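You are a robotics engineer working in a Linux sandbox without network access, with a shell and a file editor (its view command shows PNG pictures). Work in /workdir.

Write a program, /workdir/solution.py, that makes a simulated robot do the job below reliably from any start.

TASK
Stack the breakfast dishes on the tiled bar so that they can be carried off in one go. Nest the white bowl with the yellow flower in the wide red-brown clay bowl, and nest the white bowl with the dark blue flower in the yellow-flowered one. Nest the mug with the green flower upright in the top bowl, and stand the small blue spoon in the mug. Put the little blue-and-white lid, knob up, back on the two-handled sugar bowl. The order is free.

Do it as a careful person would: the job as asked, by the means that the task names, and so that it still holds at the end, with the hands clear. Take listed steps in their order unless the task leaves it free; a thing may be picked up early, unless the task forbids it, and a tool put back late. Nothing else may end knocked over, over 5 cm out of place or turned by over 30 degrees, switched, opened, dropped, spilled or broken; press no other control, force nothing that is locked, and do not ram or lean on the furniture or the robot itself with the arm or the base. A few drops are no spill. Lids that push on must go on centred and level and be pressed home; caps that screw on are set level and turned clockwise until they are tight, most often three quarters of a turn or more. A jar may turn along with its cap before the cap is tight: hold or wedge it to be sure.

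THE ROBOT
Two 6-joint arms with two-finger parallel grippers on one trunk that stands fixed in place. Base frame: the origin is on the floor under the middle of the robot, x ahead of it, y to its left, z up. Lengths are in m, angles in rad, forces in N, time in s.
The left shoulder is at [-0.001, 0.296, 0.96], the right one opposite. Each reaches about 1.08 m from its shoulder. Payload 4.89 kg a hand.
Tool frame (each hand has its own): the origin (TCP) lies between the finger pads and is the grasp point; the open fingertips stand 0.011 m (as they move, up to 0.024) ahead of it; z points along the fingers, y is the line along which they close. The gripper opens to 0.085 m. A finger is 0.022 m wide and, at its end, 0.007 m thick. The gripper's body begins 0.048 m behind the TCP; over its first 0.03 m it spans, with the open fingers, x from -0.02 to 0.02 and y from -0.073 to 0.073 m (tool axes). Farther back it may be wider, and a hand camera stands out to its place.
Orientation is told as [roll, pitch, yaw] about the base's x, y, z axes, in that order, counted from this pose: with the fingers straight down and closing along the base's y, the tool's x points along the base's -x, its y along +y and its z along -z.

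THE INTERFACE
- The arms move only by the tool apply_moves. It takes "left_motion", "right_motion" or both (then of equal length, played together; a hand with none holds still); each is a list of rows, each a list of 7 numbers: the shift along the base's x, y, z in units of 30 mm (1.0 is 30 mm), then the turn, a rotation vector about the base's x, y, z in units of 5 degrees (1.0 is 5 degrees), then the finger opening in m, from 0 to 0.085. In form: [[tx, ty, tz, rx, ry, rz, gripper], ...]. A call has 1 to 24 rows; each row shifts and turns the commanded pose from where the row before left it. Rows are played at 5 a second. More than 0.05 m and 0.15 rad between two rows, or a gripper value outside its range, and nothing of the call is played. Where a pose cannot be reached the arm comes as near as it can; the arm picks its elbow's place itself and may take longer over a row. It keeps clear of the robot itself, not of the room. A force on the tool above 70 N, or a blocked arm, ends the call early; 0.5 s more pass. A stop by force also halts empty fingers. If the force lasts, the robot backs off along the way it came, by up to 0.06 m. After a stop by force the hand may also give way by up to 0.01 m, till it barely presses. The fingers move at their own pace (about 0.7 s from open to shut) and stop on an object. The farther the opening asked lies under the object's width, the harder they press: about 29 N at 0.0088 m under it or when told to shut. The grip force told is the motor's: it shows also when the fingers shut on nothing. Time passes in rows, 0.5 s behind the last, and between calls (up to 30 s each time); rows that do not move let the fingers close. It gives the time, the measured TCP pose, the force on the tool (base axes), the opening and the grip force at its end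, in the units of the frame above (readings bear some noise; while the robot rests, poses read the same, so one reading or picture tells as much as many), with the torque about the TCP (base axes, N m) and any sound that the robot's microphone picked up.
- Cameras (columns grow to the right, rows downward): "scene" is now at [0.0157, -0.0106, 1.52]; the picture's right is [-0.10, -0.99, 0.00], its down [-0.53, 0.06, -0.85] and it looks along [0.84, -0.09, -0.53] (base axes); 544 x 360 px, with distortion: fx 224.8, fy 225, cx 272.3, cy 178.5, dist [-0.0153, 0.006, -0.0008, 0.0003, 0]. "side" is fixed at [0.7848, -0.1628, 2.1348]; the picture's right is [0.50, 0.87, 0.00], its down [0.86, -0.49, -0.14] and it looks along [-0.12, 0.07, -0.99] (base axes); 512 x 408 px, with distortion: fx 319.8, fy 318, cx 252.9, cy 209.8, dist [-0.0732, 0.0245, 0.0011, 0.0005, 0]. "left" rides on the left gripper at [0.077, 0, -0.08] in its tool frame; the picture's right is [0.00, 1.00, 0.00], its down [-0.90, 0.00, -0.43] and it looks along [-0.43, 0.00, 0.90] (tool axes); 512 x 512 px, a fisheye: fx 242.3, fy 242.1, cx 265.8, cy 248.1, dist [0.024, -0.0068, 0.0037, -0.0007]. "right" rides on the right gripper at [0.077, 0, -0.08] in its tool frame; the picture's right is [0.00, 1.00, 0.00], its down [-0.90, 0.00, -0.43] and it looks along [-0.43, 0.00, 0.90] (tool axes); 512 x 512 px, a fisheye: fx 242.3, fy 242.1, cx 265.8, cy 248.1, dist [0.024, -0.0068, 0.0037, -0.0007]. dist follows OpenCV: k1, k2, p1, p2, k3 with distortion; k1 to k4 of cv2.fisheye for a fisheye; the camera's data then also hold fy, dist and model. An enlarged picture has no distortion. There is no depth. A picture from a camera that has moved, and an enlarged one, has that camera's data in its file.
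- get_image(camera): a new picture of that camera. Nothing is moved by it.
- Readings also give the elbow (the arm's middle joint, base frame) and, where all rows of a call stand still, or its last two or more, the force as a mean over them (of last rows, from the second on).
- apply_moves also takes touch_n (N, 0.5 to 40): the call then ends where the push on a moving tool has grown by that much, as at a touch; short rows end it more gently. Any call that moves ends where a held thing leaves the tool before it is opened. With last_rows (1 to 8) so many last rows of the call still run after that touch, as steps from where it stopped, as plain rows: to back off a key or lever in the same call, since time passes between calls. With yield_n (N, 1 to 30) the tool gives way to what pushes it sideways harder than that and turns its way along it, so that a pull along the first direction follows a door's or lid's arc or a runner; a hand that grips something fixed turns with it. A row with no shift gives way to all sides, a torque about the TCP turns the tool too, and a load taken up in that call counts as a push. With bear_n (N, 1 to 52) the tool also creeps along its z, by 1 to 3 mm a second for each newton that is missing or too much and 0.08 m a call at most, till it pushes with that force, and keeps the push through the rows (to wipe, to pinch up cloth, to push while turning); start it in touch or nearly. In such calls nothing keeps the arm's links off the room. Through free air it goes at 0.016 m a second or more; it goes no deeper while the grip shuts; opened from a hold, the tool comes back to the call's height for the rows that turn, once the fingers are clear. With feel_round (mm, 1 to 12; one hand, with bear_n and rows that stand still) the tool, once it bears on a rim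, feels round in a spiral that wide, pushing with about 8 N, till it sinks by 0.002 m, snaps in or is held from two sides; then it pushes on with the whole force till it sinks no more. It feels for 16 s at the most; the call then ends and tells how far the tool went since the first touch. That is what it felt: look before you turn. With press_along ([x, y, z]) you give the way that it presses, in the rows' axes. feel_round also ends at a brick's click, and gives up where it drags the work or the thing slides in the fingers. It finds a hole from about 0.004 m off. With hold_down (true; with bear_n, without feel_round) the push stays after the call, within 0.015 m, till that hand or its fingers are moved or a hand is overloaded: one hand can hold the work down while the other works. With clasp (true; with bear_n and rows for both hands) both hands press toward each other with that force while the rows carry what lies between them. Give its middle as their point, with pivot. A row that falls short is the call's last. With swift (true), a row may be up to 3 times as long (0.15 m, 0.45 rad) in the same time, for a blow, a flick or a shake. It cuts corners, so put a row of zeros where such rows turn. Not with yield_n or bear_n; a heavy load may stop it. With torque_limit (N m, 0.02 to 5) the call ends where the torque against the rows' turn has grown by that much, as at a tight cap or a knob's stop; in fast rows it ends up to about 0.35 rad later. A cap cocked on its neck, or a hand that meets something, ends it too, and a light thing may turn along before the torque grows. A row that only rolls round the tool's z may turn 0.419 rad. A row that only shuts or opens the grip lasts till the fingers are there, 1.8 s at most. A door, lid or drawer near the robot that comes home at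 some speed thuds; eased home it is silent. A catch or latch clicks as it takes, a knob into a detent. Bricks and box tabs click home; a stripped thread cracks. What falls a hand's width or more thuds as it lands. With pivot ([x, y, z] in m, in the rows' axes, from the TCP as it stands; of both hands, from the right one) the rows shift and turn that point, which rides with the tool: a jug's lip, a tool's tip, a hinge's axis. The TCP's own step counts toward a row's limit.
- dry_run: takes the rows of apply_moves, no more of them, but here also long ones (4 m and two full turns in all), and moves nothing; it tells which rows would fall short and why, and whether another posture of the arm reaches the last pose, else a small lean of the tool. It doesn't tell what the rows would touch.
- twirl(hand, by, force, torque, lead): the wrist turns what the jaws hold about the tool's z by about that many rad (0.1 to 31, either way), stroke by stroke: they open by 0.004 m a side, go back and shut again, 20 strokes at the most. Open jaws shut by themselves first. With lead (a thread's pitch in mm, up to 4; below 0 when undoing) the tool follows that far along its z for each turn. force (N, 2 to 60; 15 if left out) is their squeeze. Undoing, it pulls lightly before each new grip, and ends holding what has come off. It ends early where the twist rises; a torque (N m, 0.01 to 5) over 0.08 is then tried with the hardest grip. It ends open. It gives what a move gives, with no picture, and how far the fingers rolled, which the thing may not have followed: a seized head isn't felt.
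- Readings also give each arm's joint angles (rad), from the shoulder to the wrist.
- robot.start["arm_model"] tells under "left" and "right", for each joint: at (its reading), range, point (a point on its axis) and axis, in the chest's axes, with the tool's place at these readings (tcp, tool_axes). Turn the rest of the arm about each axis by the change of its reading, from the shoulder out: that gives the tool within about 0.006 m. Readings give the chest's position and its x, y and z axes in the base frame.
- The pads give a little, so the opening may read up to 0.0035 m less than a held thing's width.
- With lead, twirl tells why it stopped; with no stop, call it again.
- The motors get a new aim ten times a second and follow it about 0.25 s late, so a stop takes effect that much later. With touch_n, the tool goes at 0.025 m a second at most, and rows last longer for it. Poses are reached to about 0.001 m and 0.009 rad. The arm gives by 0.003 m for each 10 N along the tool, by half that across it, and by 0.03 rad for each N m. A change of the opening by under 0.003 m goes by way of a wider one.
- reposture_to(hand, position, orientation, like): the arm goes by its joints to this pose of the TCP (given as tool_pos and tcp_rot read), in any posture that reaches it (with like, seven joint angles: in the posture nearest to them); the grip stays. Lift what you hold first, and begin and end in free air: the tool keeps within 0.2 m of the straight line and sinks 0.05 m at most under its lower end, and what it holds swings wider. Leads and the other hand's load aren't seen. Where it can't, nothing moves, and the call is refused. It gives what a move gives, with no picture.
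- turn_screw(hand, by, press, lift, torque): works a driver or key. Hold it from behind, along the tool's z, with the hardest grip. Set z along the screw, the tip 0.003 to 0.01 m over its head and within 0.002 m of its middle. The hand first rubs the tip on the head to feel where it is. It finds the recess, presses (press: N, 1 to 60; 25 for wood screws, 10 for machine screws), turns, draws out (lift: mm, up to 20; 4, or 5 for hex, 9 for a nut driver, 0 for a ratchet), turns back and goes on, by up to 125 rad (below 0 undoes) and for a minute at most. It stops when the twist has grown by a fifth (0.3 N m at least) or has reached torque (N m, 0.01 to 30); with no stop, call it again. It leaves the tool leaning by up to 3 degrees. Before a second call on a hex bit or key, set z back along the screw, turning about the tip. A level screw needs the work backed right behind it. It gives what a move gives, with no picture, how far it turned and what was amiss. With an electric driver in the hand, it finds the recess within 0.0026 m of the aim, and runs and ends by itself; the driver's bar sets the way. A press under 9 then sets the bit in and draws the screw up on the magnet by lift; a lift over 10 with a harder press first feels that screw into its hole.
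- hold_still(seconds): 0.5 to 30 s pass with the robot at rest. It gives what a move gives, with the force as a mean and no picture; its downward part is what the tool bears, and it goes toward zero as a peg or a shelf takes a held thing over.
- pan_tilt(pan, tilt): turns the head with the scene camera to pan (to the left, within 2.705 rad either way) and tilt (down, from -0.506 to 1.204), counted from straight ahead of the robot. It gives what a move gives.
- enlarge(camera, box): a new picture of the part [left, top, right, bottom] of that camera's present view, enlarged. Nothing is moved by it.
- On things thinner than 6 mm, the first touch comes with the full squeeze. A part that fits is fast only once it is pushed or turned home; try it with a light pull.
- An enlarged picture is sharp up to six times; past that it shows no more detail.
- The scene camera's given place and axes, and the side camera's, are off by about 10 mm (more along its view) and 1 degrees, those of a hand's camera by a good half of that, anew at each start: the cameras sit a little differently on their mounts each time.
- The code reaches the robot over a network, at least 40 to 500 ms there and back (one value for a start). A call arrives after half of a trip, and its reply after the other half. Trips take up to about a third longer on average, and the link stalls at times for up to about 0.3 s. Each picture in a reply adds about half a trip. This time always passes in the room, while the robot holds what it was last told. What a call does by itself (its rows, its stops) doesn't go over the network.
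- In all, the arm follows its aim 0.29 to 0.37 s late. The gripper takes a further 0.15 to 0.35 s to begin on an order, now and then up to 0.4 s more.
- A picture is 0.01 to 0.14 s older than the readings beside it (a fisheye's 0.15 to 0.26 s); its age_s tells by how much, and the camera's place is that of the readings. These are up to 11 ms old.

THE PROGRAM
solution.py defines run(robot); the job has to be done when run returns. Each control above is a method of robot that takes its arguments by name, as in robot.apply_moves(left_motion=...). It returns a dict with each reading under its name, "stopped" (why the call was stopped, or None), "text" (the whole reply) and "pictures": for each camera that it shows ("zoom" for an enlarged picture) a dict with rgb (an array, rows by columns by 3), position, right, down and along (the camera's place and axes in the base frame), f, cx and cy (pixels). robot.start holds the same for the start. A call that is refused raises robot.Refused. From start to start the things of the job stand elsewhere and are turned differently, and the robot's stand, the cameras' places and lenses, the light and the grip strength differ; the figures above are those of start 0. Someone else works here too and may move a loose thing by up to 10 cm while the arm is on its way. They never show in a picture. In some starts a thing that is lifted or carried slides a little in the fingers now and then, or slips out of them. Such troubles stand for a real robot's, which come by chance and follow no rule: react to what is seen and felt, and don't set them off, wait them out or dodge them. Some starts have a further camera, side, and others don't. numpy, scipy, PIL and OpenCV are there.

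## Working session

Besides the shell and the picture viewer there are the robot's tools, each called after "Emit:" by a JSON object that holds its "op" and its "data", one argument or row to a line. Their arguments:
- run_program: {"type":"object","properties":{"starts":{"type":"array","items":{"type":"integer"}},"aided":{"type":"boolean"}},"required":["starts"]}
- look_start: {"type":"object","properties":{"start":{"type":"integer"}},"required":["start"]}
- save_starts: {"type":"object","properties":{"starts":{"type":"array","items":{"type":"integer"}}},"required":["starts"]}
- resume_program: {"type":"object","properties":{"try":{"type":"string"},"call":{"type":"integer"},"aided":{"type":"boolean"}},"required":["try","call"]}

Start 0 reads:
time: 0.0
left_tool_pos: [0.3702, 0.1157, 1.3035]
left_tcp_rot: [0.0, 0.0, 0.0]
left_force: [-0.2, 0.4, 0.0]
left_ft_torque: [-0.01, -0.01, -0.02]
left_grip_width: 0.0854
left_finger_force: 0.0
left_joint angles: [0.463, -0.101, 0.0, 1.244, 1.143, 1.571, 0.463]
left_elbow: [0.0199, 0.4302, 1.3843]
right_tool_pos: [0.3342, -0.1972, 1.3077]
right_tcp_rot: [0.002, 0.0, 0.0]
right_force: [0.5, 1.4, 0.4]
right_ft_torque: [0.01, -0.02, -0.03]
right_grip_width: 0.0853
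right_finger_force: 0.0
right_joint angles: [0.293, -0.288, 0.0, 1.375, 1.089, 1.569, 0.293]
right_elbow: [-0.0568, -0.447, 1.3661]
chest position: [0.0001, -0.0001, 0.96]
chest axes: [[1.0, 0.0, 0.0], [0.0, 1.0, 0.0], [0.0, 0.0, 1.0]]
head pan, tilt: [-0.103, 0.564]
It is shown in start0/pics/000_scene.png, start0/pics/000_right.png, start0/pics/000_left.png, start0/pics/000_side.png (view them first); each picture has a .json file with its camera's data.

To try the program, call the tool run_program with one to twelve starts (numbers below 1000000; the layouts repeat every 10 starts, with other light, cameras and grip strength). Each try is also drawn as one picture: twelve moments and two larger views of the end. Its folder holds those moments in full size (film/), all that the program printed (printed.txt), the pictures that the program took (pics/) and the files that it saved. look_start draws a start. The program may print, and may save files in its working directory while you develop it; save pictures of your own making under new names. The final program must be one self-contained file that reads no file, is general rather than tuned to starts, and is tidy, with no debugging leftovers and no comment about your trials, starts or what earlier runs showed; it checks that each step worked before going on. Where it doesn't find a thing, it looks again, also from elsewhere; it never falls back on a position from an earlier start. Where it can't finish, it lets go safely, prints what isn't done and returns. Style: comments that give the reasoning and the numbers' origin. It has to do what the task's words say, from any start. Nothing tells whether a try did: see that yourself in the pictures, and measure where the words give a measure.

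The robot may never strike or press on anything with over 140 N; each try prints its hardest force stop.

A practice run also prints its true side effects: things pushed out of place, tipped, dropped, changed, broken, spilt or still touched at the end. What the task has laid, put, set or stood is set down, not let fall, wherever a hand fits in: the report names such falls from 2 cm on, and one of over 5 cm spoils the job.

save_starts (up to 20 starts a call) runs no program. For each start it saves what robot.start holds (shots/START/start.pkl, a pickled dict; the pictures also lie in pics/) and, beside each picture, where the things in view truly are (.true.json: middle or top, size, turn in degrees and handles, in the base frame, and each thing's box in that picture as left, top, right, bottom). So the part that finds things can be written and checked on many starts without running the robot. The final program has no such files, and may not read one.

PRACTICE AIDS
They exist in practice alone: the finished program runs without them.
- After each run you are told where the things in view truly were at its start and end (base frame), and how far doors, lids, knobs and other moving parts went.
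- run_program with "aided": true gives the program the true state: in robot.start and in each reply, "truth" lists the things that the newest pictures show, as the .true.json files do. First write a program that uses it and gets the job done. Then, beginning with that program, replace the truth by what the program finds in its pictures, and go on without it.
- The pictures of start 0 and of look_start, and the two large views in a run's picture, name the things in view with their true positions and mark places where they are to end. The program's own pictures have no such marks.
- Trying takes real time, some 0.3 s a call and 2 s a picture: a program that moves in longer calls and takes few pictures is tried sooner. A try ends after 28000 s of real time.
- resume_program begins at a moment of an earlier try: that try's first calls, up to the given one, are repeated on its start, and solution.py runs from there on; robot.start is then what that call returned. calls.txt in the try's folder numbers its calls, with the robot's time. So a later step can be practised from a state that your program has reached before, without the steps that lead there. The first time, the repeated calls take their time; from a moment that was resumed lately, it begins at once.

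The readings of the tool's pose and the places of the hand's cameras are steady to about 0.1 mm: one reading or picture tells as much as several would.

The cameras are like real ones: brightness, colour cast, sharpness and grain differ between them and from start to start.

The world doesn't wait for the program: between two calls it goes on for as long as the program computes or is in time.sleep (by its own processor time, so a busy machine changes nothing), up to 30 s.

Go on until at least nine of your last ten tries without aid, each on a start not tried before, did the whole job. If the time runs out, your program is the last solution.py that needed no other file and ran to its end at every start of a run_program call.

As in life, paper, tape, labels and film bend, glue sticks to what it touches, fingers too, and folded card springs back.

```bash
cd /workdir; ls -laR . | head -50; for f in start0/pics/*.json; do echo $f; cat $f; echo; done; nproc; free -g; python3 -c "import cv2, scipy, numpy; print(cv2.__version__, scipy.__version__, numpy.__version__)"; pip list 2>/dev/null
```

```text
.:
total 16
drwxr-xr-x  4 agent agent 4096 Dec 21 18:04 .
drwxr-xr-x 22 root  root  4096 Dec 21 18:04 ..
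drwxr-xr-x  2 agent agent 4096 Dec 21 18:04 pics
drwxr-xr-x  3 agent agent 4096 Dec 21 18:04 start0

./pics:
total 8
drwxr-xr-x 2 agent agent 4096 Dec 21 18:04 .
drwxr-xr-x 4 agent agent 4096 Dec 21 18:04 ..

./start0:
total 12
drwxr-xr-x 3 agent agent 4096 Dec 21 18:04 .
drwxr-xr-x 4 agent agent 4096 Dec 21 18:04 ..
drwxr-xr-x 2 agent agent 4096 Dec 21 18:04 pics

./start0/pics:
total 1288
drwxr-xr-x 2 agent agent   4096 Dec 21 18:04 .
drwxr-xr-x 3 agent agent   4096 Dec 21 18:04 ..
-rw-r--r-- 1 agent agent    267 Jan  1  1970 000_left.json
-rw-r--r-- 1 agent agent 345208 Jan  1  1970 000_left.png
-rw-r--r-- 1 agent agent    273 Jan  1  1970 000_right.json
-rw-r--r-- 1 agent agent 322987 Jan  1  1970 000_right.png
-rw-r--r-- 1 agent agent    276 Jan  1  1970 000_scene.json
-rw-r--r-- 1 agent agent 303192 Jan  1  1970 000_scene.png
-rw-r--r-- 1 agent agent    275 Jan  1  1970 000_side.json
-rw-r--r-- 1 agent agent 314044 Jan  1  1970 000_side.png
start0/pics/000_left.json
{"position": [0.2927, 0.1167, 1.3841], "right": [0.0017, 1.0, -0.0014], "down": [0.9028, -0.001, 0.43], "along": [0.43, -0.002, -0.9028], "f": 242.3, "cx": 265.8, "cy": 248.1, "fy": 242.1, "dist": [0.024, -0.0068, 0.0037, -0.0007], "model": "fisheye", "age_s": 0.213}
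start0/pics/000_right.json
{"position": [0.2582, -0.1981, 1.3881], "right": [0.002, 1.0, -0.0004], "down": [0.9026, -0.0016, 0.4304], "along": [0.4304, -0.0012, -0.9026], "f": 242.3, "cx": 265.8, "cy": 248.1, "fy": 242.1, "dist": [0.024, -0.0068, 0.0037, -0.0007], "model": "fisheye", "age_s": 0.248}
start0/pics/000_scene.json
{"position": [0.0157, -0.0106, 1.52], "right": [-0.1036, -0.9946, 0.0], "down": [-0.5312, 0.0554, -0.8454], "along": [0.8409, -0.0876, -0.5341], "f": 224.8, "cx": 272.3, "cy": 178.5, "fy": 225.0, "dist": [-0.0153, 0.006, -0.0008, 0.0003, 0], "model": "radial", "age_s": 0.023}
start0/pics/000_side.json
{"position": [0.7848, -0.1628, 2.1348], "right": [0.4996, 0.8662, 0.0], "down": [0.8578, -0.4947, -0.1397], "along": [-0.121, 0.0698, -0.9902], "f": 319.8, "cx": 252.9, "cy": 209.8, "fy": 318.0, "dist": [-0.0732, 0.0245, 0.0011, 0.0005, 0], "model": "radial", "age_s": 0.092}
2
               total        used        free      shared  buff/cache   available
Mem:               3           0           3           0           0           3
Swap:              0           0           0
4.12.0 1.16.1 2.3.5
```

View /workdir/start0/pics/000_scene.png

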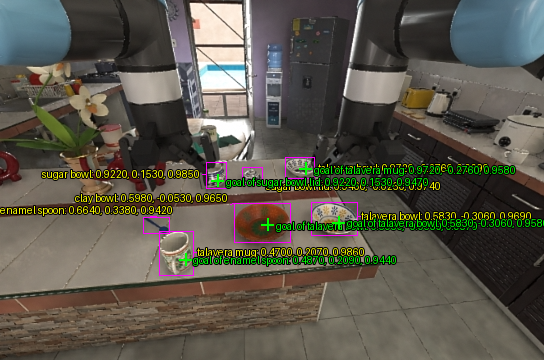

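View /workdir/start0/pics/000_right.png

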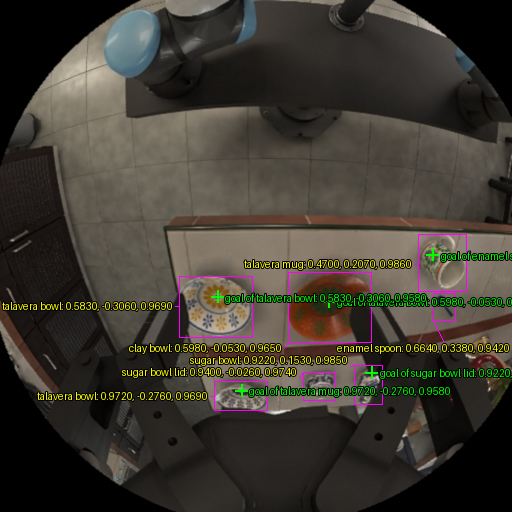

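View /workdir/start0/pics/000_left.png

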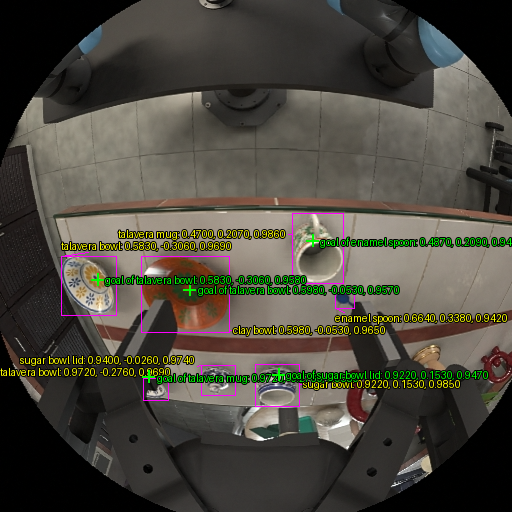

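View /workdir/start0/pics/000_side.png

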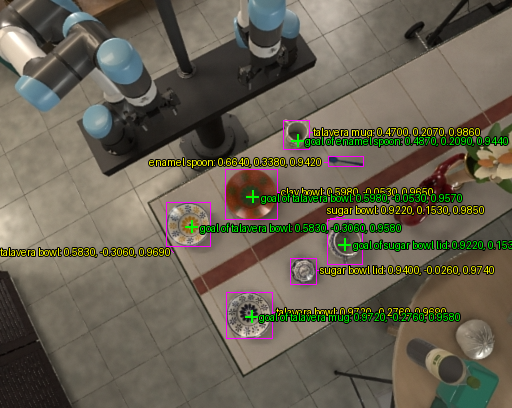

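Emit:
{"op": "save_starts", "data": {
  "starts": [0,1,2,3,4,5,6,7,8,9,10,11,12,13,14,15,16,17,18,19]
}}

```text
shots/0: start.pkl, pics/000_scene.true.json, pics/000_right.true.json, pics/000_left.true.json, pics/000_side.true.json
shots/1: start.pkl, pics/000_scene.true.json, pics/000_right.true.json, pics/000_left.true.json, pics/000_side.true.json
shots/2: start.pkl, pics/000_scene.true.json, pics/000_right.true.json, pics/000_left.true.json, pics/000_side.true.json
shots/3: start.pkl, pics/000_scene.true.json, pics/000_right.true.json, pics/000_left.true.json, pics/000_side.true.json
shots/4: start.pkl, pics/000_scene.true.json, pics/000_right.true.json, pics/000_left.true.json, pics/000_side.true.json
shots/5: start.pkl, pics/000_scene.true.json, pics/000_right.true.json, pics/000_left.true.json, pics/000_side.true.json
shots/6: start.pkl, pics/000_scene.true.json, pics/000_right.true.json, pics/000_left.true.json, pics/000_side.true.json
shots/7: start.pkl, pics/000_scene.true.json, pics/000_right.true.json, pics/000_left.true.json, pics/000_side.true.json
shots/8: start.pkl, pics/000_scene.true.json, pics/000_right.true.json, pics/000_left.true.json, pics/000_side.true.json
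shots/9: start.pkl, pics/000_scene.true.json, pics/000_right.true.json, pics/000_left.true.json, pics/000_side.true.json
shots/10: start.pkl, pics/000_scene.true.json, pics/000_right.true.json, pics/000_left.true.json, pics/000_side.true.json
shots/11: start.pkl, pics/000_scene.true.json, pics/000_right.true.json, pics/000_left.true.json, pics/000_side.true.json
shots/12: start.pkl, pics/000_scene.true.json, pics/000_right.true.json, pics/000_left.true.json, pics/000_side.true.json
shots/13: start.pkl, pics/000_scene.true.json, pics/000_right.true.json, pics/000_left.true.json, pics/000_side.true.json
shots/14: start.pkl, pics/000_scene.true.json, pics/000_right.true.json, pics/000_left.true.json, pics/000_side.true.json
shots/15: start.pkl, pics/000_scene.true.json, pics/000_right.true.json, pics/000_left.true.json, pics/000_side.true.json
shots/16: start.pkl, pics/000_scene.true.json, pics/000_right.true.json, pics/000_left.true.json, pics/000_side.true.json
shots/17: start.pkl, pics/000_scene.true.json, pics/000_right.true.json, pics/000_left.true.json, pics/000_side.true.json
shots/18: start.pkl, pics/000_scene.true.json, pics/000_right.true.json, pics/000_left.true.json, pics/000_side.true.json
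shots/19: start.pkl, pics/000_scene.true.json, pics/000_right.true.json, pics/000_left.true.json, pics/000_side.true.json
```

```bash
cd /workdir; ls shots/0 shots/0/pics; cat shots/0/pics/000_side.true.json; echo; python3 -c "
import pickle
s=pickle.load(open('shots/0/start.pkl','rb'))
for k,v in s.items():
    if k=='pictures':
        for c,p in v.items(): print(c,{a:(b if a!='rgb' else b.shape) for a,b in p.items()})
    else: print(k,':',v)
"; python3 -m pip list 2>/dev/null; which gcc g++ cc
```

```text
shots/0:
pics
start.pkl

shots/0/pics:
000_left.json
000_left.png
000_left.true.json
000_right.json
000_right.png
000_right.true.json
000_scene.json
000_scene.png
000_scene.true.json
000_side.json
000_side.png
000_side.true.json
{"time_s": 0.0, "things": [{"name": "talavera bowl", "centre": [0.583, -0.306, 0.969], "size": [0.16, 0.16, 0.058], "yaw": 35.0, "tilt": 0, "foot_top_z": [0.94, 0.998], "box": [166, 202, 210, 246]}, {"name": "talavera bowl", "centre": [0.972, -0.276, 0.969], "size": [0.16, 0.16, 0.058], "yaw": -37.0, "tilt": 0, "foot_top_z": [0.94, 0.998], "box": [226, 292, 272, 338]}, {"name": "talavera mug", "centre": [0.47, 0.207, 0.986], "size": [0.115, 0.076, 0.092], "yaw": -172.0, "tilt": 0, "foot_top_z": [0.94, 1.032], "box": [283, 120, 309, 149]}, {"name": "enamel spoon", "centre": [0.664, 0.338, 0.942], "size": [0.141, 0.028, 0.004], "yaw": -129.0, "tilt": 0, "foot_top_z": [0.94, 0.944], "box": [328, 156, 363, 166]}, {"name": "talavera mug", "top": [0.487, 0.209, 0.944], "size": [0.05, 0.05], "yaw": -172.0}, {"name": "sugar bowl lid", "centre": [0.94, -0.026, 0.974], "size": [0.096, 0.096, 0.068], "yaw": -15.0, "tilt": 0, "foot_top_z": [0.94, 1.008], "box": [290, 258, 316, 284]}, {"name": "sugar bowl", "centre": [0.922, 0.153, 0.985], "size": [0.163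, 0.116, 0.09], "yaw": -34.0, "tilt": 0, "foot_top_z": [0.94, 1.03], "box": [327, 219, 362, 264]}, {"name": "clay bowl", "centre": [0.598, -0.053, 0.965], "size": [0.19, 0.19, 0.05], "yaw": 18.0, "tilt": 0, "foot_top_z": [0.94, 0.99], "box": [225, 169, 277, 219]}]}
stopped : None
text : time: 0.0
left_tool_pos: [0.3702, 0.1157, 1.3035]
left_tcp_rot: [0.0, 0.0, 0.0]
left_force: [-0.2, 0.4, 0.0]
left_ft_torque: [-0.01, -0.01, -0.02]
left_grip_width: 0.0854
left_finger_force: 0.0
left_joint angles: [0.463, -0.101, 0.0, 1.244, 1.143, 1.571, 0.463]
left_elbow: [0.0199, 0.4302, 1.3843]
right_tool_pos: [0.3342, -0.1972, 1.3077]
right_tcp_rot: [0.002, 0.0, 0.0]
right_force: [0.5, 1.4, 0.4]
right_ft_torque: [0.01, -0.02, -0.03]
right_grip_width: 0.0853
right_finger_force: 0.0
right_joint angles: [0.293, -0.288, 0.0, 1.375, 1.089, 1.569, 0.293]
right_elbow: [-0.0568, -0.447, 1.3661]
chest position: [0.0001, -0.0001, 0.96]
chest axes: [[1.0, 0.0, 0.0], [0.0, 1.0, 0.0], [0.0, 0.0, 1.0]]
head pan, tilt: [-0.103, 0.564]
time : 0.0
left_tool_pos : [0.3702, 0.1157, 1.3035]
left_tcp_rot : [0.0, 0.0, 0.0]
left_force : [-0.2, 0.4, 0.0]
left_ft_torque : [-0.01, -0.01, -0.02]
left_grip_width : 0.0854
left_finger_force : 0.0
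left_joint angles : [0.463, -0.101, 0.0, 1.244, 1.143, 1.571, 0.463]
left_elbow : [0.0199, 0.4302, 1.3843]
right_tool_pos : [0.3342, -0.1972, 1.3077]
right_tcp_rot : [0.002, 0.0, 0.0]
right_force : [0.5, 1.4, 0.4]
right_ft_torque : [0.01, -0.02, -0.03]
right_grip_width : 0.0853
right_finger_force : 0.0
right_joint angles : [0.293, -0.288, 0.0, 1.375, 1.089, 1.569, 0.293]
right_elbow : [-0.0568, -0.447, 1.3661]
chest position : [0.0001, -0.0001, 0.96]
chest axes : [[1.0, 0.0, 0.0], [0.0, 1.0, 0.0], [0.0, 0.0, 1.0]]
head pan, tilt : [-0.103, 0.564]
scene {'position': array([ 0.0157, -0.0106,  1.52  ]), 'right': array([-0.1036, -0.9946,  0.    ]), 'down': array([-0.5312,  0.0554, -0.8454]), 'along': array([ 0.8409, -0.0876, -0.5341]), 'f': 224.8, 'cx': 272.3, 'cy': 178.5, 'fy': 225.0, 'dist': array([-0.0153,  0.006 , -0.0008,  0.0003,  0.    ]), 'model': 'radial', 'age_s': 0.023, 'rgb': (360, 544, 3)}
right {'position': array([ 0.2582, -0.1981,  1.3881]), 'right': array([ 2.e-03,  1.e+00, -4.e-04]), 'down': array([ 0.9026, -0.0016,  0.4304]), 'along': array([ 0.4304, -0.0012, -0.9026]), 'f': 242.3, 'cx': 265.8, 'cy': 248.1, 'fy': 242.1, 'dist': array([ 0.024 , -0.0068,  0.0037, -0.0007]), 'model': 'fisheye', 'age_s': 0.248, 'rgb': (512, 512, 3)}
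left {'position': array([0.2927, 0.1167, 1.3841]), 'right': array([ 0.0017,  1.    , -0.0014]), 'down': array([ 0.9028, -0.001 ,  0.43  ]), 'along': array([ 0.43  , -0.002 , -0.9028]), 'f': 242.3, 'cx': 265.8, 'cy': 248.1, 'fy': 242.1, 'dist': array([ 0.024 , -0.0068,  0.0037, -0.0007]), 'model': 'fisheye', 'age_s': 0.213, 'rgb': (512, 512, 3)}
side {'position': array([ 0.7848, -0.1628,  2.1348]), 'right': array([0.4996, 0.8662, 0.    ]), 'down': array([ 0.8578, -0.4947, -0.1397]), 'along': array([-0.121 ,  0.0698, -0.9902]), 'f': 319.8, 'cx': 252.9, 'cy': 209.8, 'fy': 318.0, 'dist': array([-0.0732,  0.0245,  0.0011,  0.0005,  0.    ]), 'model': 'radial', 'age_s': 0.092, 'rgb': (408, 512, 3)}
arm_model : {'left': {'at': [0.46181, -0.1021, 0.0, 1.24477, 1.14267, 1.57062, 0.46181], 'range': [[-2.96706, 2.96706], [-1.65806, 1.95477], [0.0, 0.0], [0.03491, 2.86234], [-1.15192, 4.76475], [-2.96706, 2.96706], [-3.05433, 3.05433]], 'point': [[0.06, 0.42, 0.0], [-0.0015, 0.2965, 0.0], [-0.0015, 0.2965, 0.0], [0.0181, 0.433, 0.4228], [0.3374, 0.2741, 0.5855], [0.2808, 0.1604, 0.5855], [0.3703, 0.1159, 0.4855]], 'axis': [[0.0, 0.0, -1.0], [0.4456, 0.8952, 0.0], [0.0, 0.0, 0.0], [0.4456, 0.8952, 0.0], [-0.4456, -0.8952, 0.0], [0.8952, -0.4456, 0.0], [0.0001, 0.0001, 1.0]], 'slides': [False, False, False, False, False, False, False], 'tcp': [0.3703, 0.1158, 0.3435], 'tool_axes': [[-1.0, 0.0, 0.0001], [0.0, 1.0, -0.0001], [-0.0001, -0.0001, -1.0]]}, 'right': {'at': [0.29234, -0.28746, 0.0, 1.37549, 1.08839, 1.56992, 0.29269], 'range': [[-2.96706, 2.96706], [-1.65806, 1.95477], [0.0, 0.0], [0.03491, 2.86234], [-1.15192, 4.76475], [-2.96706, 2.96706], [-3.05433, 3.05433]], 'point': [[0.06, -0.42, 0.0], [0.0202, -0.2879, 0.0], [0.0202, -0.2879, 0.0], [-0.0574, -0.448, 0.4076], [0.275, -0.348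, 0.5895], [0.2384, -0.2263, 0.5895], [0.3342, -0.1974, 0.4896]], 'axis': [[0.0, 0.0, 1.0], [-0.2883, 0.9576, 0.0], [0.0, 0.0, 0.0], [-0.2883, 0.9576, 0.0], [0.2883, -0.9576, 0.0], [-0.9576, -0.2883, -0.0005], [0.0002, 0.001, -1.0]], 'slides': [False, False, False, False, False, False, False], 'tcp': [0.3342, -0.1973, 0.3476], 'tool_axes': [[-1.0, 0.0003, -0.0002], [0.0003, 1.0, 0.001], [0.0002, 0.001, -1.0]]}}which: no gcc in (/usr/local/sbin:/usr/local/bin:/usr/sbin:/usr/bin:/sbin:/bin)
which: no g++ in (/usr/local/sbin:/usr/local/bin:/usr/sbin:/usr/bin:/sbin:/bin)
which: no cc in (/usr/local/sbin:/usr/local/bin:/usr/sbin:/usr/bin:/sbin:/bin)
```

```bash
cd /workdir; cat > /workdir/lay.py <<'E'
import pickle,json,glob,numpy as np
for s in range(20):
    st=pickle.load(open(f'shots/{s}/start.pkl','rb'))
    print('==',s,list(st['pictures']),st['left_tool_pos'],st['right_tool_pos'],st['left_tcp_rot'],st['head pan, tilt'],st['chest position'])
    T={}
    for f in glob.glob(f'shots/{s}/pics/*.true.json'):
        for t in json.load(open(f))['things']:
            if 'centre' in t: T[(t['name'],tuple(t['centre']))]=t
    for k in sorted(T): t=T[k]; print('   ',t['name'],t['centre'],t['size'],t['yaw'],t['tilt'],t['foot_top_z'])
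E
python3 lay.py
python3 - <<'E'
import cv2,numpy as np,pickle
rows=[]
for s in range(10):
    st=pickle.load(open(f'/workdir/shots/{s}/start.pkl','rb'))
    rows.append(st['pictures']['side']['rgb'][:,:,::-1])
print([r.shape for r in rows])
im=np.vstack([np.hstack(rows[i:i+3]) for i in (0,3,6)])
cv2.imwrite('/tmp/a.png',im)
rows=[]
for s in range(10):
    st=pickle.load(open(f'/workdir/shots/{s}/start.pkl','rb'))
    rows.append(st['pictures']['scene']['rgb'][:,:,::-1])
im=np.vstack([np.hstack(rows[i:i+3]) for i in (0,3,6)])
cv2.imwrite('/tmp/b.png',im)
E
```

```text
== 0 ['scene', 'right', 'left', 'side'] [0.3702, 0.1157, 1.3035] [0.3342, -0.1972, 1.3077] [0.0, 0.0, 0.0] [-0.103, 0.564] [0.0001, -0.0001, 0.96]
    clay bowl [0.598, -0.053, 0.965] [0.19, 0.19, 0.05] 18.0 0 [0.94, 0.99]
    enamel spoon [0.664, 0.338, 0.942] [0.141, 0.028, 0.004] -129.0 0 [0.94, 0.944]
    sugar bowl [0.922, 0.153, 0.985] [0.163, 0.116, 0.09] -34.0 0 [0.94, 1.03]
    sugar bowl lid [0.94, -0.026, 0.974] [0.096, 0.096, 0.068] -15.0 0 [0.94, 1.008]
    talavera bowl [0.583, -0.306, 0.969] [0.16, 0.16, 0.058] 35.0 0 [0.94, 0.998]
    talavera bowl [0.972, -0.276, 0.969] [0.16, 0.16, 0.058] -37.0 0 [0.94, 0.998]
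    talavera mug [0.47, 0.207, 0.986] [0.115, 0.076, 0.092] -172.0 0 [0.94, 1.032]
== 1 ['scene', 'right', 'left', 'side'] [0.3756, 0.0972, 1.2526] [0.4374, -0.1841, 1.2418] [0.0, 0.0, 0.0] [0.04, 0.829] [0.0, 0.0001, 0.9601]
    clay bowl [0.543, -0.029, 0.965] [0.19, 0.19, 0.05] 17.0 0 [0.94, 0.99]
    enamel spoon [0.552, 0.242, 0.942] [0.141, 0.028, 0.004] 83.0 0 [0.94, 0.944]
    sugar bowl [0.994, 0.22, 0.985] [0.163, 0.116, 0.09] 90.0 0 [0.94, 1.03]
    sugar bowl lid [0.905, -0.069, 0.974] [0.096, 0.096, 0.068] -66.0 0 [0.94, 1.008]
    talavera bowl [0.514, -0.31, 0.969] [0.16, 0.16, 0.058] 178.0 0 [0.94, 0.998]
    talavera bowl [0.923, -0.308, 0.969] [0.16, 0.16, 0.058] -117.0 0 [0.94, 0.998]
    talavera mug [0.659, 0.198, 0.986] [0.115, 0.076, 0.092] 26.0 0 [0.94, 1.032]
== 2 ['scene', 'right', 'left', 'side'] [0.4237, 0.3673, 1.2534] [0.3855, -0.0449, 1.2785] [0.0, 0.0, 0.0] [0.229, 0.764] [-0.0001, -0.0, 0.9601]
    clay bowl [0.464, 0.099, 0.965] [0.19, 0.19, 0.05] 0.0 0 [0.94, 0.99]
    enamel spoon [0.507, 0.696, 0.942] [0.141, 0.028, 0.004] 114.0 0 [0.94, 0.944]
    sugar bowl [0.973, 0.247, 0.985] [0.163, 0.116, 0.09] 85.0 0 [0.94, 1.03]
    sugar bowl lid [0.733, 0.017, 0.974] [0.096, 0.096, 0.068] 123.0 0 [0.94, 1.008]
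    talavera bowl [0.507, -0.23, 0.969] [0.16, 0.16, 0.058] -59.0 0 [0.94, 0.998]
    talavera bowl [0.962, -0.083, 0.969] [0.16, 0.16, 0.058] -95.0 0 [0.94, 0.998]
    talavera mug [0.464, 0.529, 0.986] [0.115, 0.076, 0.092] 123.0 0 [0.94, 1.032]
== 3 ['scene', 'right', 'left', 'side'] [0.4412, 0.174, 1.2538] [0.3331, -0.1985, 1.3144] [0.0, 0.0, 0.0] [0.077, 0.702] [0.0, -0.0001, 0.9602]
    enamel spoon [0.588, 0.431, 0.942] [0.141, 0.028, 0.004] 176.0 0 [0.94, 0.944]
    sugar bowl [0.973, 0.194, 0.985] [0.163, 0.116, 0.09] 167.0 0 [0.94, 1.03]
    sugar bowl lid [0.931, -0.096, 0.974] [0.096, 0.096, 0.068] -102.0 0 [0.94, 1.008]
    talavera bowl [0.625, -0.32, 0.969] [0.16, 0.16, 0.058] -5.0 0 [0.94, 0.998]
    talavera bowl [1.04, -0.299, 0.969] [0.16, 0.16, 0.058] 51.0 0 [0.94, 0.998]
    talavera mug [0.688, 0.18, 0.986] [0.115, 0.076, 0.092] -45.0 0 [0.94, 1.032]
== 4 ['scene', 'right', 'left', 'side'] [0.5096, 0.2339, 1.2304] [0.3691, -0.119, 1.3161] [0.0, 0.0, 0.0] [0.157, 0.777] [0.0003, 0.0, 0.9603]
    ceramic elephant [0.722, 0.553, 1.041] [0.317, 0.117, 0.202] -66.0 0 [0.94, 1.142]
    clay bowl [0.506, -0.02, 0.965] [0.19, 0.19, 0.05] -90.0 0 [0.94, 0.99]
    enamel spoon [0.523, 0.51, 0.942] [0.141, 0.028, 0.004] -76.0 0 [0.94, 0.944]
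    sugar bowl [0.897, 0.159, 0.985] [0.163, 0.116, 0.09] -142.0 0 [0.94, 1.03]
    sugar bowl lid [0.804, -0.005, 0.974] [0.096, 0.096, 0.068] -98.0 0 [0.94, 1.008]
    talavera bowl [0.533, -0.268, 0.969] [0.16, 0.16, 0.058] -125.0 0 [0.94, 0.998]
    talavera bowl [0.839, -0.201, 0.969] [0.16, 0.16, 0.058] 94.0 0 [0.94, 0.998]
    talavera mug [0.563, 0.283, 0.986] [0.115, 0.076, 0.092] 35.0 0 [0.94, 1.032]
== 5 ['scene', 'right', 'left', 'side'] [0.4453, 0.1639, 1.254] [0.3537, -0.1597, 1.3083] [0.0, 0.0, 0.0] [-0.023, 0.661] [0.0001, -0.0001, 0.96]
    clay bowl [0.588, -0.115, 0.965] [0.19, 0.19, 0.05] -105.0 0 [0.94, 0.99]
    enamel spoon [0.632, 0.292, 0.942] [0.141, 0.028, 0.004] -135.0 0 [0.94, 0.944]
    sugar bowl [0.936, 0.116, 0.985] [0.163, 0.116, 0.09] -51.0 0 [0.94, 1.03]
    sugar bowl lid [0.851, -0.161, 0.974] [0.096, 0.096, 0.068] 122.0 0 [0.94, 1.008]
    talavera bowl [0.638, -0.335, 0.969] [0.16, 0.16, 0.058] 97.0 0 [0.94, 0.998]
    talavera bowl [0.958, -0.366, 0.969] [0.16, 0.16, 0.058] -159.0 0 [0.94, 0.998]
    talavera mug [0.447, 0.32, 0.986] [0.115, 0.076, 0.092] -169.0 0 [0.94, 1.032]
== 6 ['scene', 'right', 'left', 'side'] [0.4422, 0.1718, 1.2601] [0.4209, -0.2183, 1.2799] [0.0, 0.0, 0.0] [-0.14, 0.642] [0.0001, -0.0001, 0.96]
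    clay bowl [0.563, -0.023, 0.965] [0.19, 0.19, 0.05] -4.0 0 [0.94, 0.99]
    enamel spoon [0.63, 0.297, 0.942] [0.141, 0.028, 0.004] -88.0 0 [0.94, 0.944]
    sugar bowl [0.97, 0.138, 0.985] [0.163, 0.116, 0.09] 97.0 0 [0.94, 1.03]
    sugar bowl lid [0.827, -0.002, 0.974] [0.096, 0.096, 0.068] 171.0 0 [0.94, 1.008]
    talavera bowl [0.614, -0.274, 0.969] [0.16, 0.16, 0.058] -98.0 0 [0.94, 0.998]
    talavera bowl [0.819, -0.217, 0.969] [0.16, 0.16, 0.058] 13.0 0 [0.94, 0.998]
    talavera mug [0.473, 0.281, 0.986] [0.115, 0.076, 0.092] 152.0 0 [0.94, 1.032]
== 7 ['scene', 'right', 'left', 'side'] [0.4269, 0.2063, 1.2775] [0.4157, -0.2276, 1.2748] [0.0, 0.0, 0.0] [0.089, 0.717] [0.0001, 0.0, 0.96]
    clay bowl [0.514, -0.092, 0.965] [0.19, 0.19, 0.05] 80.0 0 [0.94, 0.99]
    enamel spoon [0.47, 0.499, 0.942] [0.141, 0.028, 0.004] 42.0 0 [0.94, 0.944]
    sugar bowl [0.949, 0.131, 0.985] [0.163, 0.116, 0.09] 173.0 0 [0.94, 1.03]
    sugar bowl lid [0.894, -0.052, 0.974] [0.096, 0.096, 0.068] 11.0 0 [0.94, 1.008]
    talavera bowl [0.614, -0.355, 0.969] [0.16, 0.16, 0.058] -128.0 0 [0.94, 0.998]
    talavera bowl [0.907, -0.256, 0.969] [0.16, 0.16, 0.058] -47.0 0 [0.94, 0.998]
    talavera mug [0.465, 0.274, 0.986] [0.115, 0.076, 0.092] 98.0 0 [0.94, 1.032]
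== 8 ['scene', 'right', 'left', 'side'] [0.3802, 0.0773, 1.2832] [0.5183, -0.3438, 1.2154] [0.0, 0.0, 0.0] [-0.059, 0.611] [0.0001, -0.0, 0.9602]
    clay bowl [0.445, -0.089, 0.965] [0.19, 0.19, 0.05] 91.0 0 [0.94, 0.99]
    enamel spoon [0.553, 0.155, 0.942] [0.141, 0.028, 0.004] -121.0 0 [0.94, 0.944]
    sugar bowl [0.962, 0.261, 0.985] [0.163, 0.116, 0.09] 179.0 0 [0.94, 1.03]
    sugar bowl lid [0.679, -0.108, 0.974] [0.096, 0.096, 0.068] 133.0 0 [0.94, 1.008]
    talavera bowl [0.539, -0.295, 0.969] [0.16, 0.16, 0.058] -12.0 0 [0.94, 0.998]
    talavera bowl [0.792, -0.294, 0.969] [0.16, 0.16, 0.058] -16.0 0 [0.94, 0.998]
    talavera mug [0.426, 0.112, 0.986] [0.115, 0.076, 0.092] 97.0 0 [0.94, 1.032]
== 9 ['scene', 'right', 'left', 'side'] [0.4442, 0.1662, 1.2219] [0.495, -0.2628, 1.2478] [0.0, 0.0, 0.0] [0.065, 0.712] [0.0, 0.0002, 0.9599]
    ceramic elephant [0.726, 0.453, 1.041] [0.317, 0.117, 0.202] -66.0 0 [0.94, 1.142]
    clay bowl [0.464, -0.113, 0.965] [0.19, 0.19, 0.05] -88.0 0 [0.94, 0.99]
    enamel spoon [0.415, 0.508, 0.942] [0.141, 0.028, 0.004] -55.0 0 [0.94, 0.944]
    sugar bowl [0.816, 0.162, 0.985] [0.163, 0.116, 0.09] 40.0 0 [0.94, 1.03]
    sugar bowl lid [0.833, -0.103, 0.974] [0.096, 0.096, 0.068] 106.0 0 [0.94, 1.008]
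    talavera bowl [0.5, -0.34, 0.969] [0.16, 0.16, 0.058] 75.0 0 [0.94, 0.998]
    talavera bowl [0.965, -0.309, 0.969] [0.16, 0.16, 0.058] -40.0 0 [0.94, 0.998]
    talavera mug [0.541, 0.131, 0.986] [0.115, 0.076, 0.092] -94.0 0 [0.94, 1.032]
== 10 ['scene', 'right', 'left', 'side'] [0.3613, 0.1414, 1.291] [0.4292, -0.2013, 1.2624] [0.0, 0.0, 0.0] [-0.007, 0.757] [0.0002, 0.0001, 0.9601]
    clay bowl [0.598, -0.053, 0.965] [0.19, 0.19, 0.05] 18.0 0 [0.94, 0.99]
    enamel spoon [0.664, 0.338, 0.942] [0.141, 0.028, 0.004] -129.0 0 [0.94, 0.944]
    sugar bowl [0.922, 0.153, 0.985] [0.163, 0.116, 0.09] -34.0 0 [0.94, 1.03]
    sugar bowl lid [0.94, -0.026, 0.974] [0.096, 0.096, 0.068] -15.0 0 [0.94, 1.008]
    talavera bowl [0.583, -0.306, 0.969] [0.16, 0.16, 0.058] 35.0 0 [0.94, 0.998]
    talavera bowl [0.972, -0.276, 0.969] [0.16, 0.16, 0.058] -37.0 0 [0.94, 0.998]
    talavera mug [0.47, 0.206, 0.986] [0.115, 0.076, 0.092] -172.0 0 [0.94, 1.032]
== 11 ['scene', 'right', 'left', 'side'] [0.516, 0.2192, 1.2155] [0.4792, -0.291, 1.2196] [0.0, 0.0, 0.0] [-0.216, 0.541] [0.0, 0.0, 0.96]
    clay bowl [0.543, -0.029, 0.965] [0.19, 0.19, 0.05] 17.0 0 [0.94, 0.99]
    enamel spoon [0.552, 0.242, 0.942] [0.141, 0.028, 0.004] 83.0 0 [0.94, 0.944]
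    sugar bowl [0.994, 0.22, 0.985] [0.163, 0.116, 0.09] 90.0 0 [0.94, 1.03]
    sugar bowl lid [0.905, -0.069, 0.974] [0.096, 0.096, 0.068] -66.0 0 [0.94, 1.008]
    talavera bowl [0.514, -0.31, 0.969] [0.16, 0.16, 0.058] 178.0 0 [0.94, 0.998]
    talavera bowl [0.923, -0.308, 0.969] [0.16, 0.16, 0.058] -117.0 0 [0.94, 0.998]
    talavera mug [0.659, 0.198, 0.986] [0.115, 0.076, 0.092] 26.0 0 [0.94, 1.032]
== 12 ['scene', 'right', 'left', 'side'] [0.3861, 0.2756, 1.3118] [0.3844, -0.0536, 1.223] [0.0, 0.0, 0.0] [0.269, 0.637] [-0.0, 0.0002, 0.96]
    clay bowl [0.464, 0.099, 0.965] [0.19, 0.19, 0.05] 0.0 0 [0.94, 0.99]
    enamel spoon [0.507, 0.696, 0.942] [0.141, 0.028, 0.004] 114.0 0 [0.94, 0.944]
    sugar bowl [0.973, 0.247, 0.985] [0.163, 0.116, 0.09] 85.0 0 [0.94, 1.03]
    sugar bowl lid [0.733, 0.017, 0.974] [0.096, 0.096, 0.068] 123.0 0 [0.94, 1.008]
    talavera bowl [0.507, -0.23, 0.969] [0.16, 0.16, 0.058] -59.0 0 [0.94, 0.998]
    talavera bowl [0.962, -0.083, 0.969] [0.16, 0.16, 0.058] -95.0 0 [0.94, 0.998]
    talavera mug [0.464, 0.529, 0.986] [0.115, 0.076, 0.092] 123.0 0 [0.94, 1.032]
== 13 ['scene', 'right', 'left', 'side'] [0.3553, 0.156, 1.3158] [0.339, -0.189, 1.2972] [0.0, 0.0, 0.0] [-0.031, 0.572] [0.0, -0.0002, 0.9599]
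    enamel spoon [0.588, 0.431, 0.942] [0.141, 0.028, 0.004] 176.0 0 [0.94, 0.944]
    sugar bowl [0.973, 0.194, 0.985] [0.163, 0.116, 0.09] 167.0 0 [0.94, 1.03]
    sugar bowl lid [0.931, -0.096, 0.974] [0.096, 0.096, 0.068] -102.0 0 [0.94, 1.008]
    talavera bowl [0.625, -0.32, 0.969] [0.16, 0.16, 0.058] -5.0 0 [0.94, 0.998]
    talavera bowl [1.04, -0.299, 0.969] [0.16, 0.16, 0.058] 51.0 0 [0.94, 0.998]
    talavera mug [0.688, 0.18, 0.986] [0.115, 0.076, 0.092] -45.0 0 [0.94, 1.032]
== 14 ['scene', 'right', 'left', 'side'] [0.4403, 0.1757, 1.2496] [0.364, -0.1339, 1.2567] [0.0, 0.0, 0.0] [-0.002, 0.78] [0.0002, -0.0001, 0.9599]
    clay bowl [0.506, -0.02, 0.965] [0.19, 0.19, 0.05] -90.0 0 [0.94, 0.99]
    enamel spoon [0.523, 0.51, 0.942] [0.141, 0.028, 0.004] -76.0 0 [0.94, 0.944]
    sugar bowl [0.897, 0.159, 0.985] [0.163, 0.116, 0.09] -142.0 0 [0.94, 1.03]
    sugar bowl lid [0.804, -0.005, 0.974] [0.096, 0.096, 0.068] -98.0 0 [0.94, 1.008]
    talavera bowl [0.533, -0.268, 0.969] [0.16, 0.16, 0.058] -125.0 0 [0.94, 0.998]
    talavera bowl [0.839, -0.201, 0.969] [0.16, 0.16, 0.058] 94.0 0 [0.94, 0.998]
    talavera mug [0.563, 0.283, 0.986] [0.115, 0.076, 0.092] 35.0 0 [0.94, 1.032]
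== 15 ['scene', 'right', 'left', 'side'] [0.3758, 0.0973, 1.2853] [0.4848, -0.2814, 1.2385] [0.0, 0.0, 0.0] [-0.03, 0.627] [0.0001, -0.0001, 0.96]
    clay bowl [0.588, -0.115, 0.965] [0.19, 0.19, 0.05] -105.0 0 [0.94, 0.99]
    enamel spoon [0.632, 0.292, 0.942] [0.141, 0.028, 0.004] -136.0 0 [0.94, 0.944]
    sugar bowl [0.936, 0.116, 0.985] [0.163, 0.116, 0.09] -51.0 0 [0.94, 1.03]
    sugar bowl lid [0.851, -0.161, 0.974] [0.096, 0.096, 0.068] 122.0 0 [0.94, 1.008]
    talavera bowl [0.638, -0.335, 0.969] [0.16, 0.16, 0.058] 97.0 0 [0.94, 0.998]
    talavera bowl [0.958, -0.366, 0.969] [0.16, 0.16, 0.058] -159.0 0 [0.94, 0.998]
    talavera mug [0.447, 0.32, 0.986] [0.115, 0.076, 0.092] -169.0 0 [0.94, 1.032]
== 16 ['scene', 'right', 'left', 'side'] [0.506, 0.2416, 1.2231] [0.3484, -0.1713, 1.2926] [0.0, 0.0, 0.0] [0.033, 0.586] [0.0001, -0.0, 0.9599]
    ceramic elephant [0.811, 0.503, 1.041] [0.317, 0.117, 0.202] -66.0 0 [0.94, 1.142]
    clay bowl [0.563, -0.023, 0.965] [0.19, 0.19, 0.05] -4.0 0 [0.94, 0.99]
    enamel spoon [0.63, 0.297, 0.942] [0.141, 0.028, 0.004] -88.0 0 [0.94, 0.944]
    sugar bowl [0.97, 0.138, 0.985] [0.163, 0.116, 0.09] 97.0 0 [0.94, 1.03]
    sugar bowl lid [0.827, -0.002, 0.974] [0.096, 0.096, 0.068] 171.0 0 [0.94, 1.008]
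    talavera bowl [0.614, -0.274, 0.969] [0.16, 0.16, 0.058] -98.0 0 [0.94, 0.998]
    talavera bowl [0.819, -0.217, 0.969] [0.16, 0.16, 0.058] 13.0 0 [0.94, 0.998]
    talavera mug [0.473, 0.281, 0.986] [0.115, 0.076, 0.092] 152.0 0 [0.94, 1.032]
== 17 ['scene', 'right', 'left', 'side'] [0.4369, 0.185, 1.256] [0.4431, -0.1679, 1.2523] [0.0, 0.0, 0.0] [0.065, 0.749] [-0.0002, -0.0001, 0.96]
    clay bowl [0.514, -0.092, 0.965] [0.19, 0.19, 0.05] 80.0 0 [0.94, 0.99]
    enamel spoon [0.47, 0.499, 0.942] [0.141, 0.028, 0.004] 42.0 0 [0.94, 0.944]
    sugar bowl [0.949, 0.131, 0.985] [0.163, 0.116, 0.09] 173.0 0 [0.94, 1.03]
    sugar bowl lid [0.894, -0.052, 0.974] [0.096, 0.096, 0.068] 11.0 0 [0.94, 1.008]
    talavera bowl [0.614, -0.355, 0.969] [0.16, 0.16, 0.058] -128.0 0 [0.94, 0.998]
    talavera bowl [0.907, -0.256, 0.969] [0.16, 0.16, 0.058] -47.0 0 [0.94, 0.998]
    talavera mug [0.465, 0.274, 0.986] [0.115, 0.076, 0.092] 98.0 0 [0.94, 1.032]
== 18 ['scene', 'right', 'left', 'side'] [0.3816, 0.0704, 1.24] [0.3497, -0.1683, 1.28] [0.0, 0.0, 0.0] [0.061, 0.757] [-0.0, -0.0001, 0.9599]
    clay bowl [0.445, -0.089, 0.965] [0.19, 0.19, 0.05] 91.0 0 [0.94, 0.99]
    enamel spoon [0.553, 0.155, 0.942] [0.141, 0.028, 0.004] -121.0 0 [0.94, 0.944]
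    sugar bowl [0.962, 0.261, 0.985] [0.163, 0.116, 0.09] 179.0 0 [0.94, 1.03]
    sugar bowl lid [0.679, -0.108, 0.974] [0.096, 0.096, 0.068] 133.0 0 [0.94, 1.008]
    talavera bowl [0.539, -0.295, 0.969] [0.16, 0.16, 0.058] -12.0 0 [0.94, 0.998]
    talavera bowl [0.792, -0.294, 0.969] [0.16, 0.16, 0.058] -16.0 0 [0.94, 0.998]
    talavera mug [0.426, 0.112, 0.986] [0.115, 0.076, 0.092] 97.0 0 [0.94, 1.032]
== 19 ['scene', 'right', 'left', 'side'] [0.453, 0.1401, 1.2196] [0.3488, -0.1702, 1.303] [0.0, 0.0, 0.0] [0.059, 0.75] [-0.0, -0.0001, 0.9601]
    ceramic elephant [0.726, 0.453, 1.041] [0.317, 0.117, 0.202] -66.0 0 [0.94, 1.142]
    clay bowl [0.464, -0.113, 0.965] [0.19, 0.19, 0.05] -88.0 0 [0.94, 0.99]
    enamel spoon [0.415, 0.508, 0.942] [0.141, 0.028, 0.004] -55.0 0 [0.94, 0.944]
    sugar bowl [0.816, 0.162, 0.985] [0.163, 0.116, 0.09] 40.0 0 [0.94, 1.03]
    sugar bowl lid [0.833, -0.103, 0.974] [0.096, 0.096, 0.068] 106.0 0 [0.94, 1.008]
    talavera bowl [0.5, -0.34, 0.969] [0.16, 0.16, 0.058] 75.0 0 [0.94, 0.998]
    talavera bowl [0.965, -0.309, 0.969] [0.16, 0.16, 0.058] -40.0 0 [0.94, 0.998]
    talavera mug [0.541, 0.131, 0.986] [0.115, 0.076, 0.092] -94.0 0 [0.94, 1.032]
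[(408, 512, 3), (408, 512, 3), (408, 512, 3), (408, 512, 3), (408, 512, 3), (408, 512, 3), (408, 512, 3), (408, 512, 3), (408, 512, 3), (408, 512, 3)]
```

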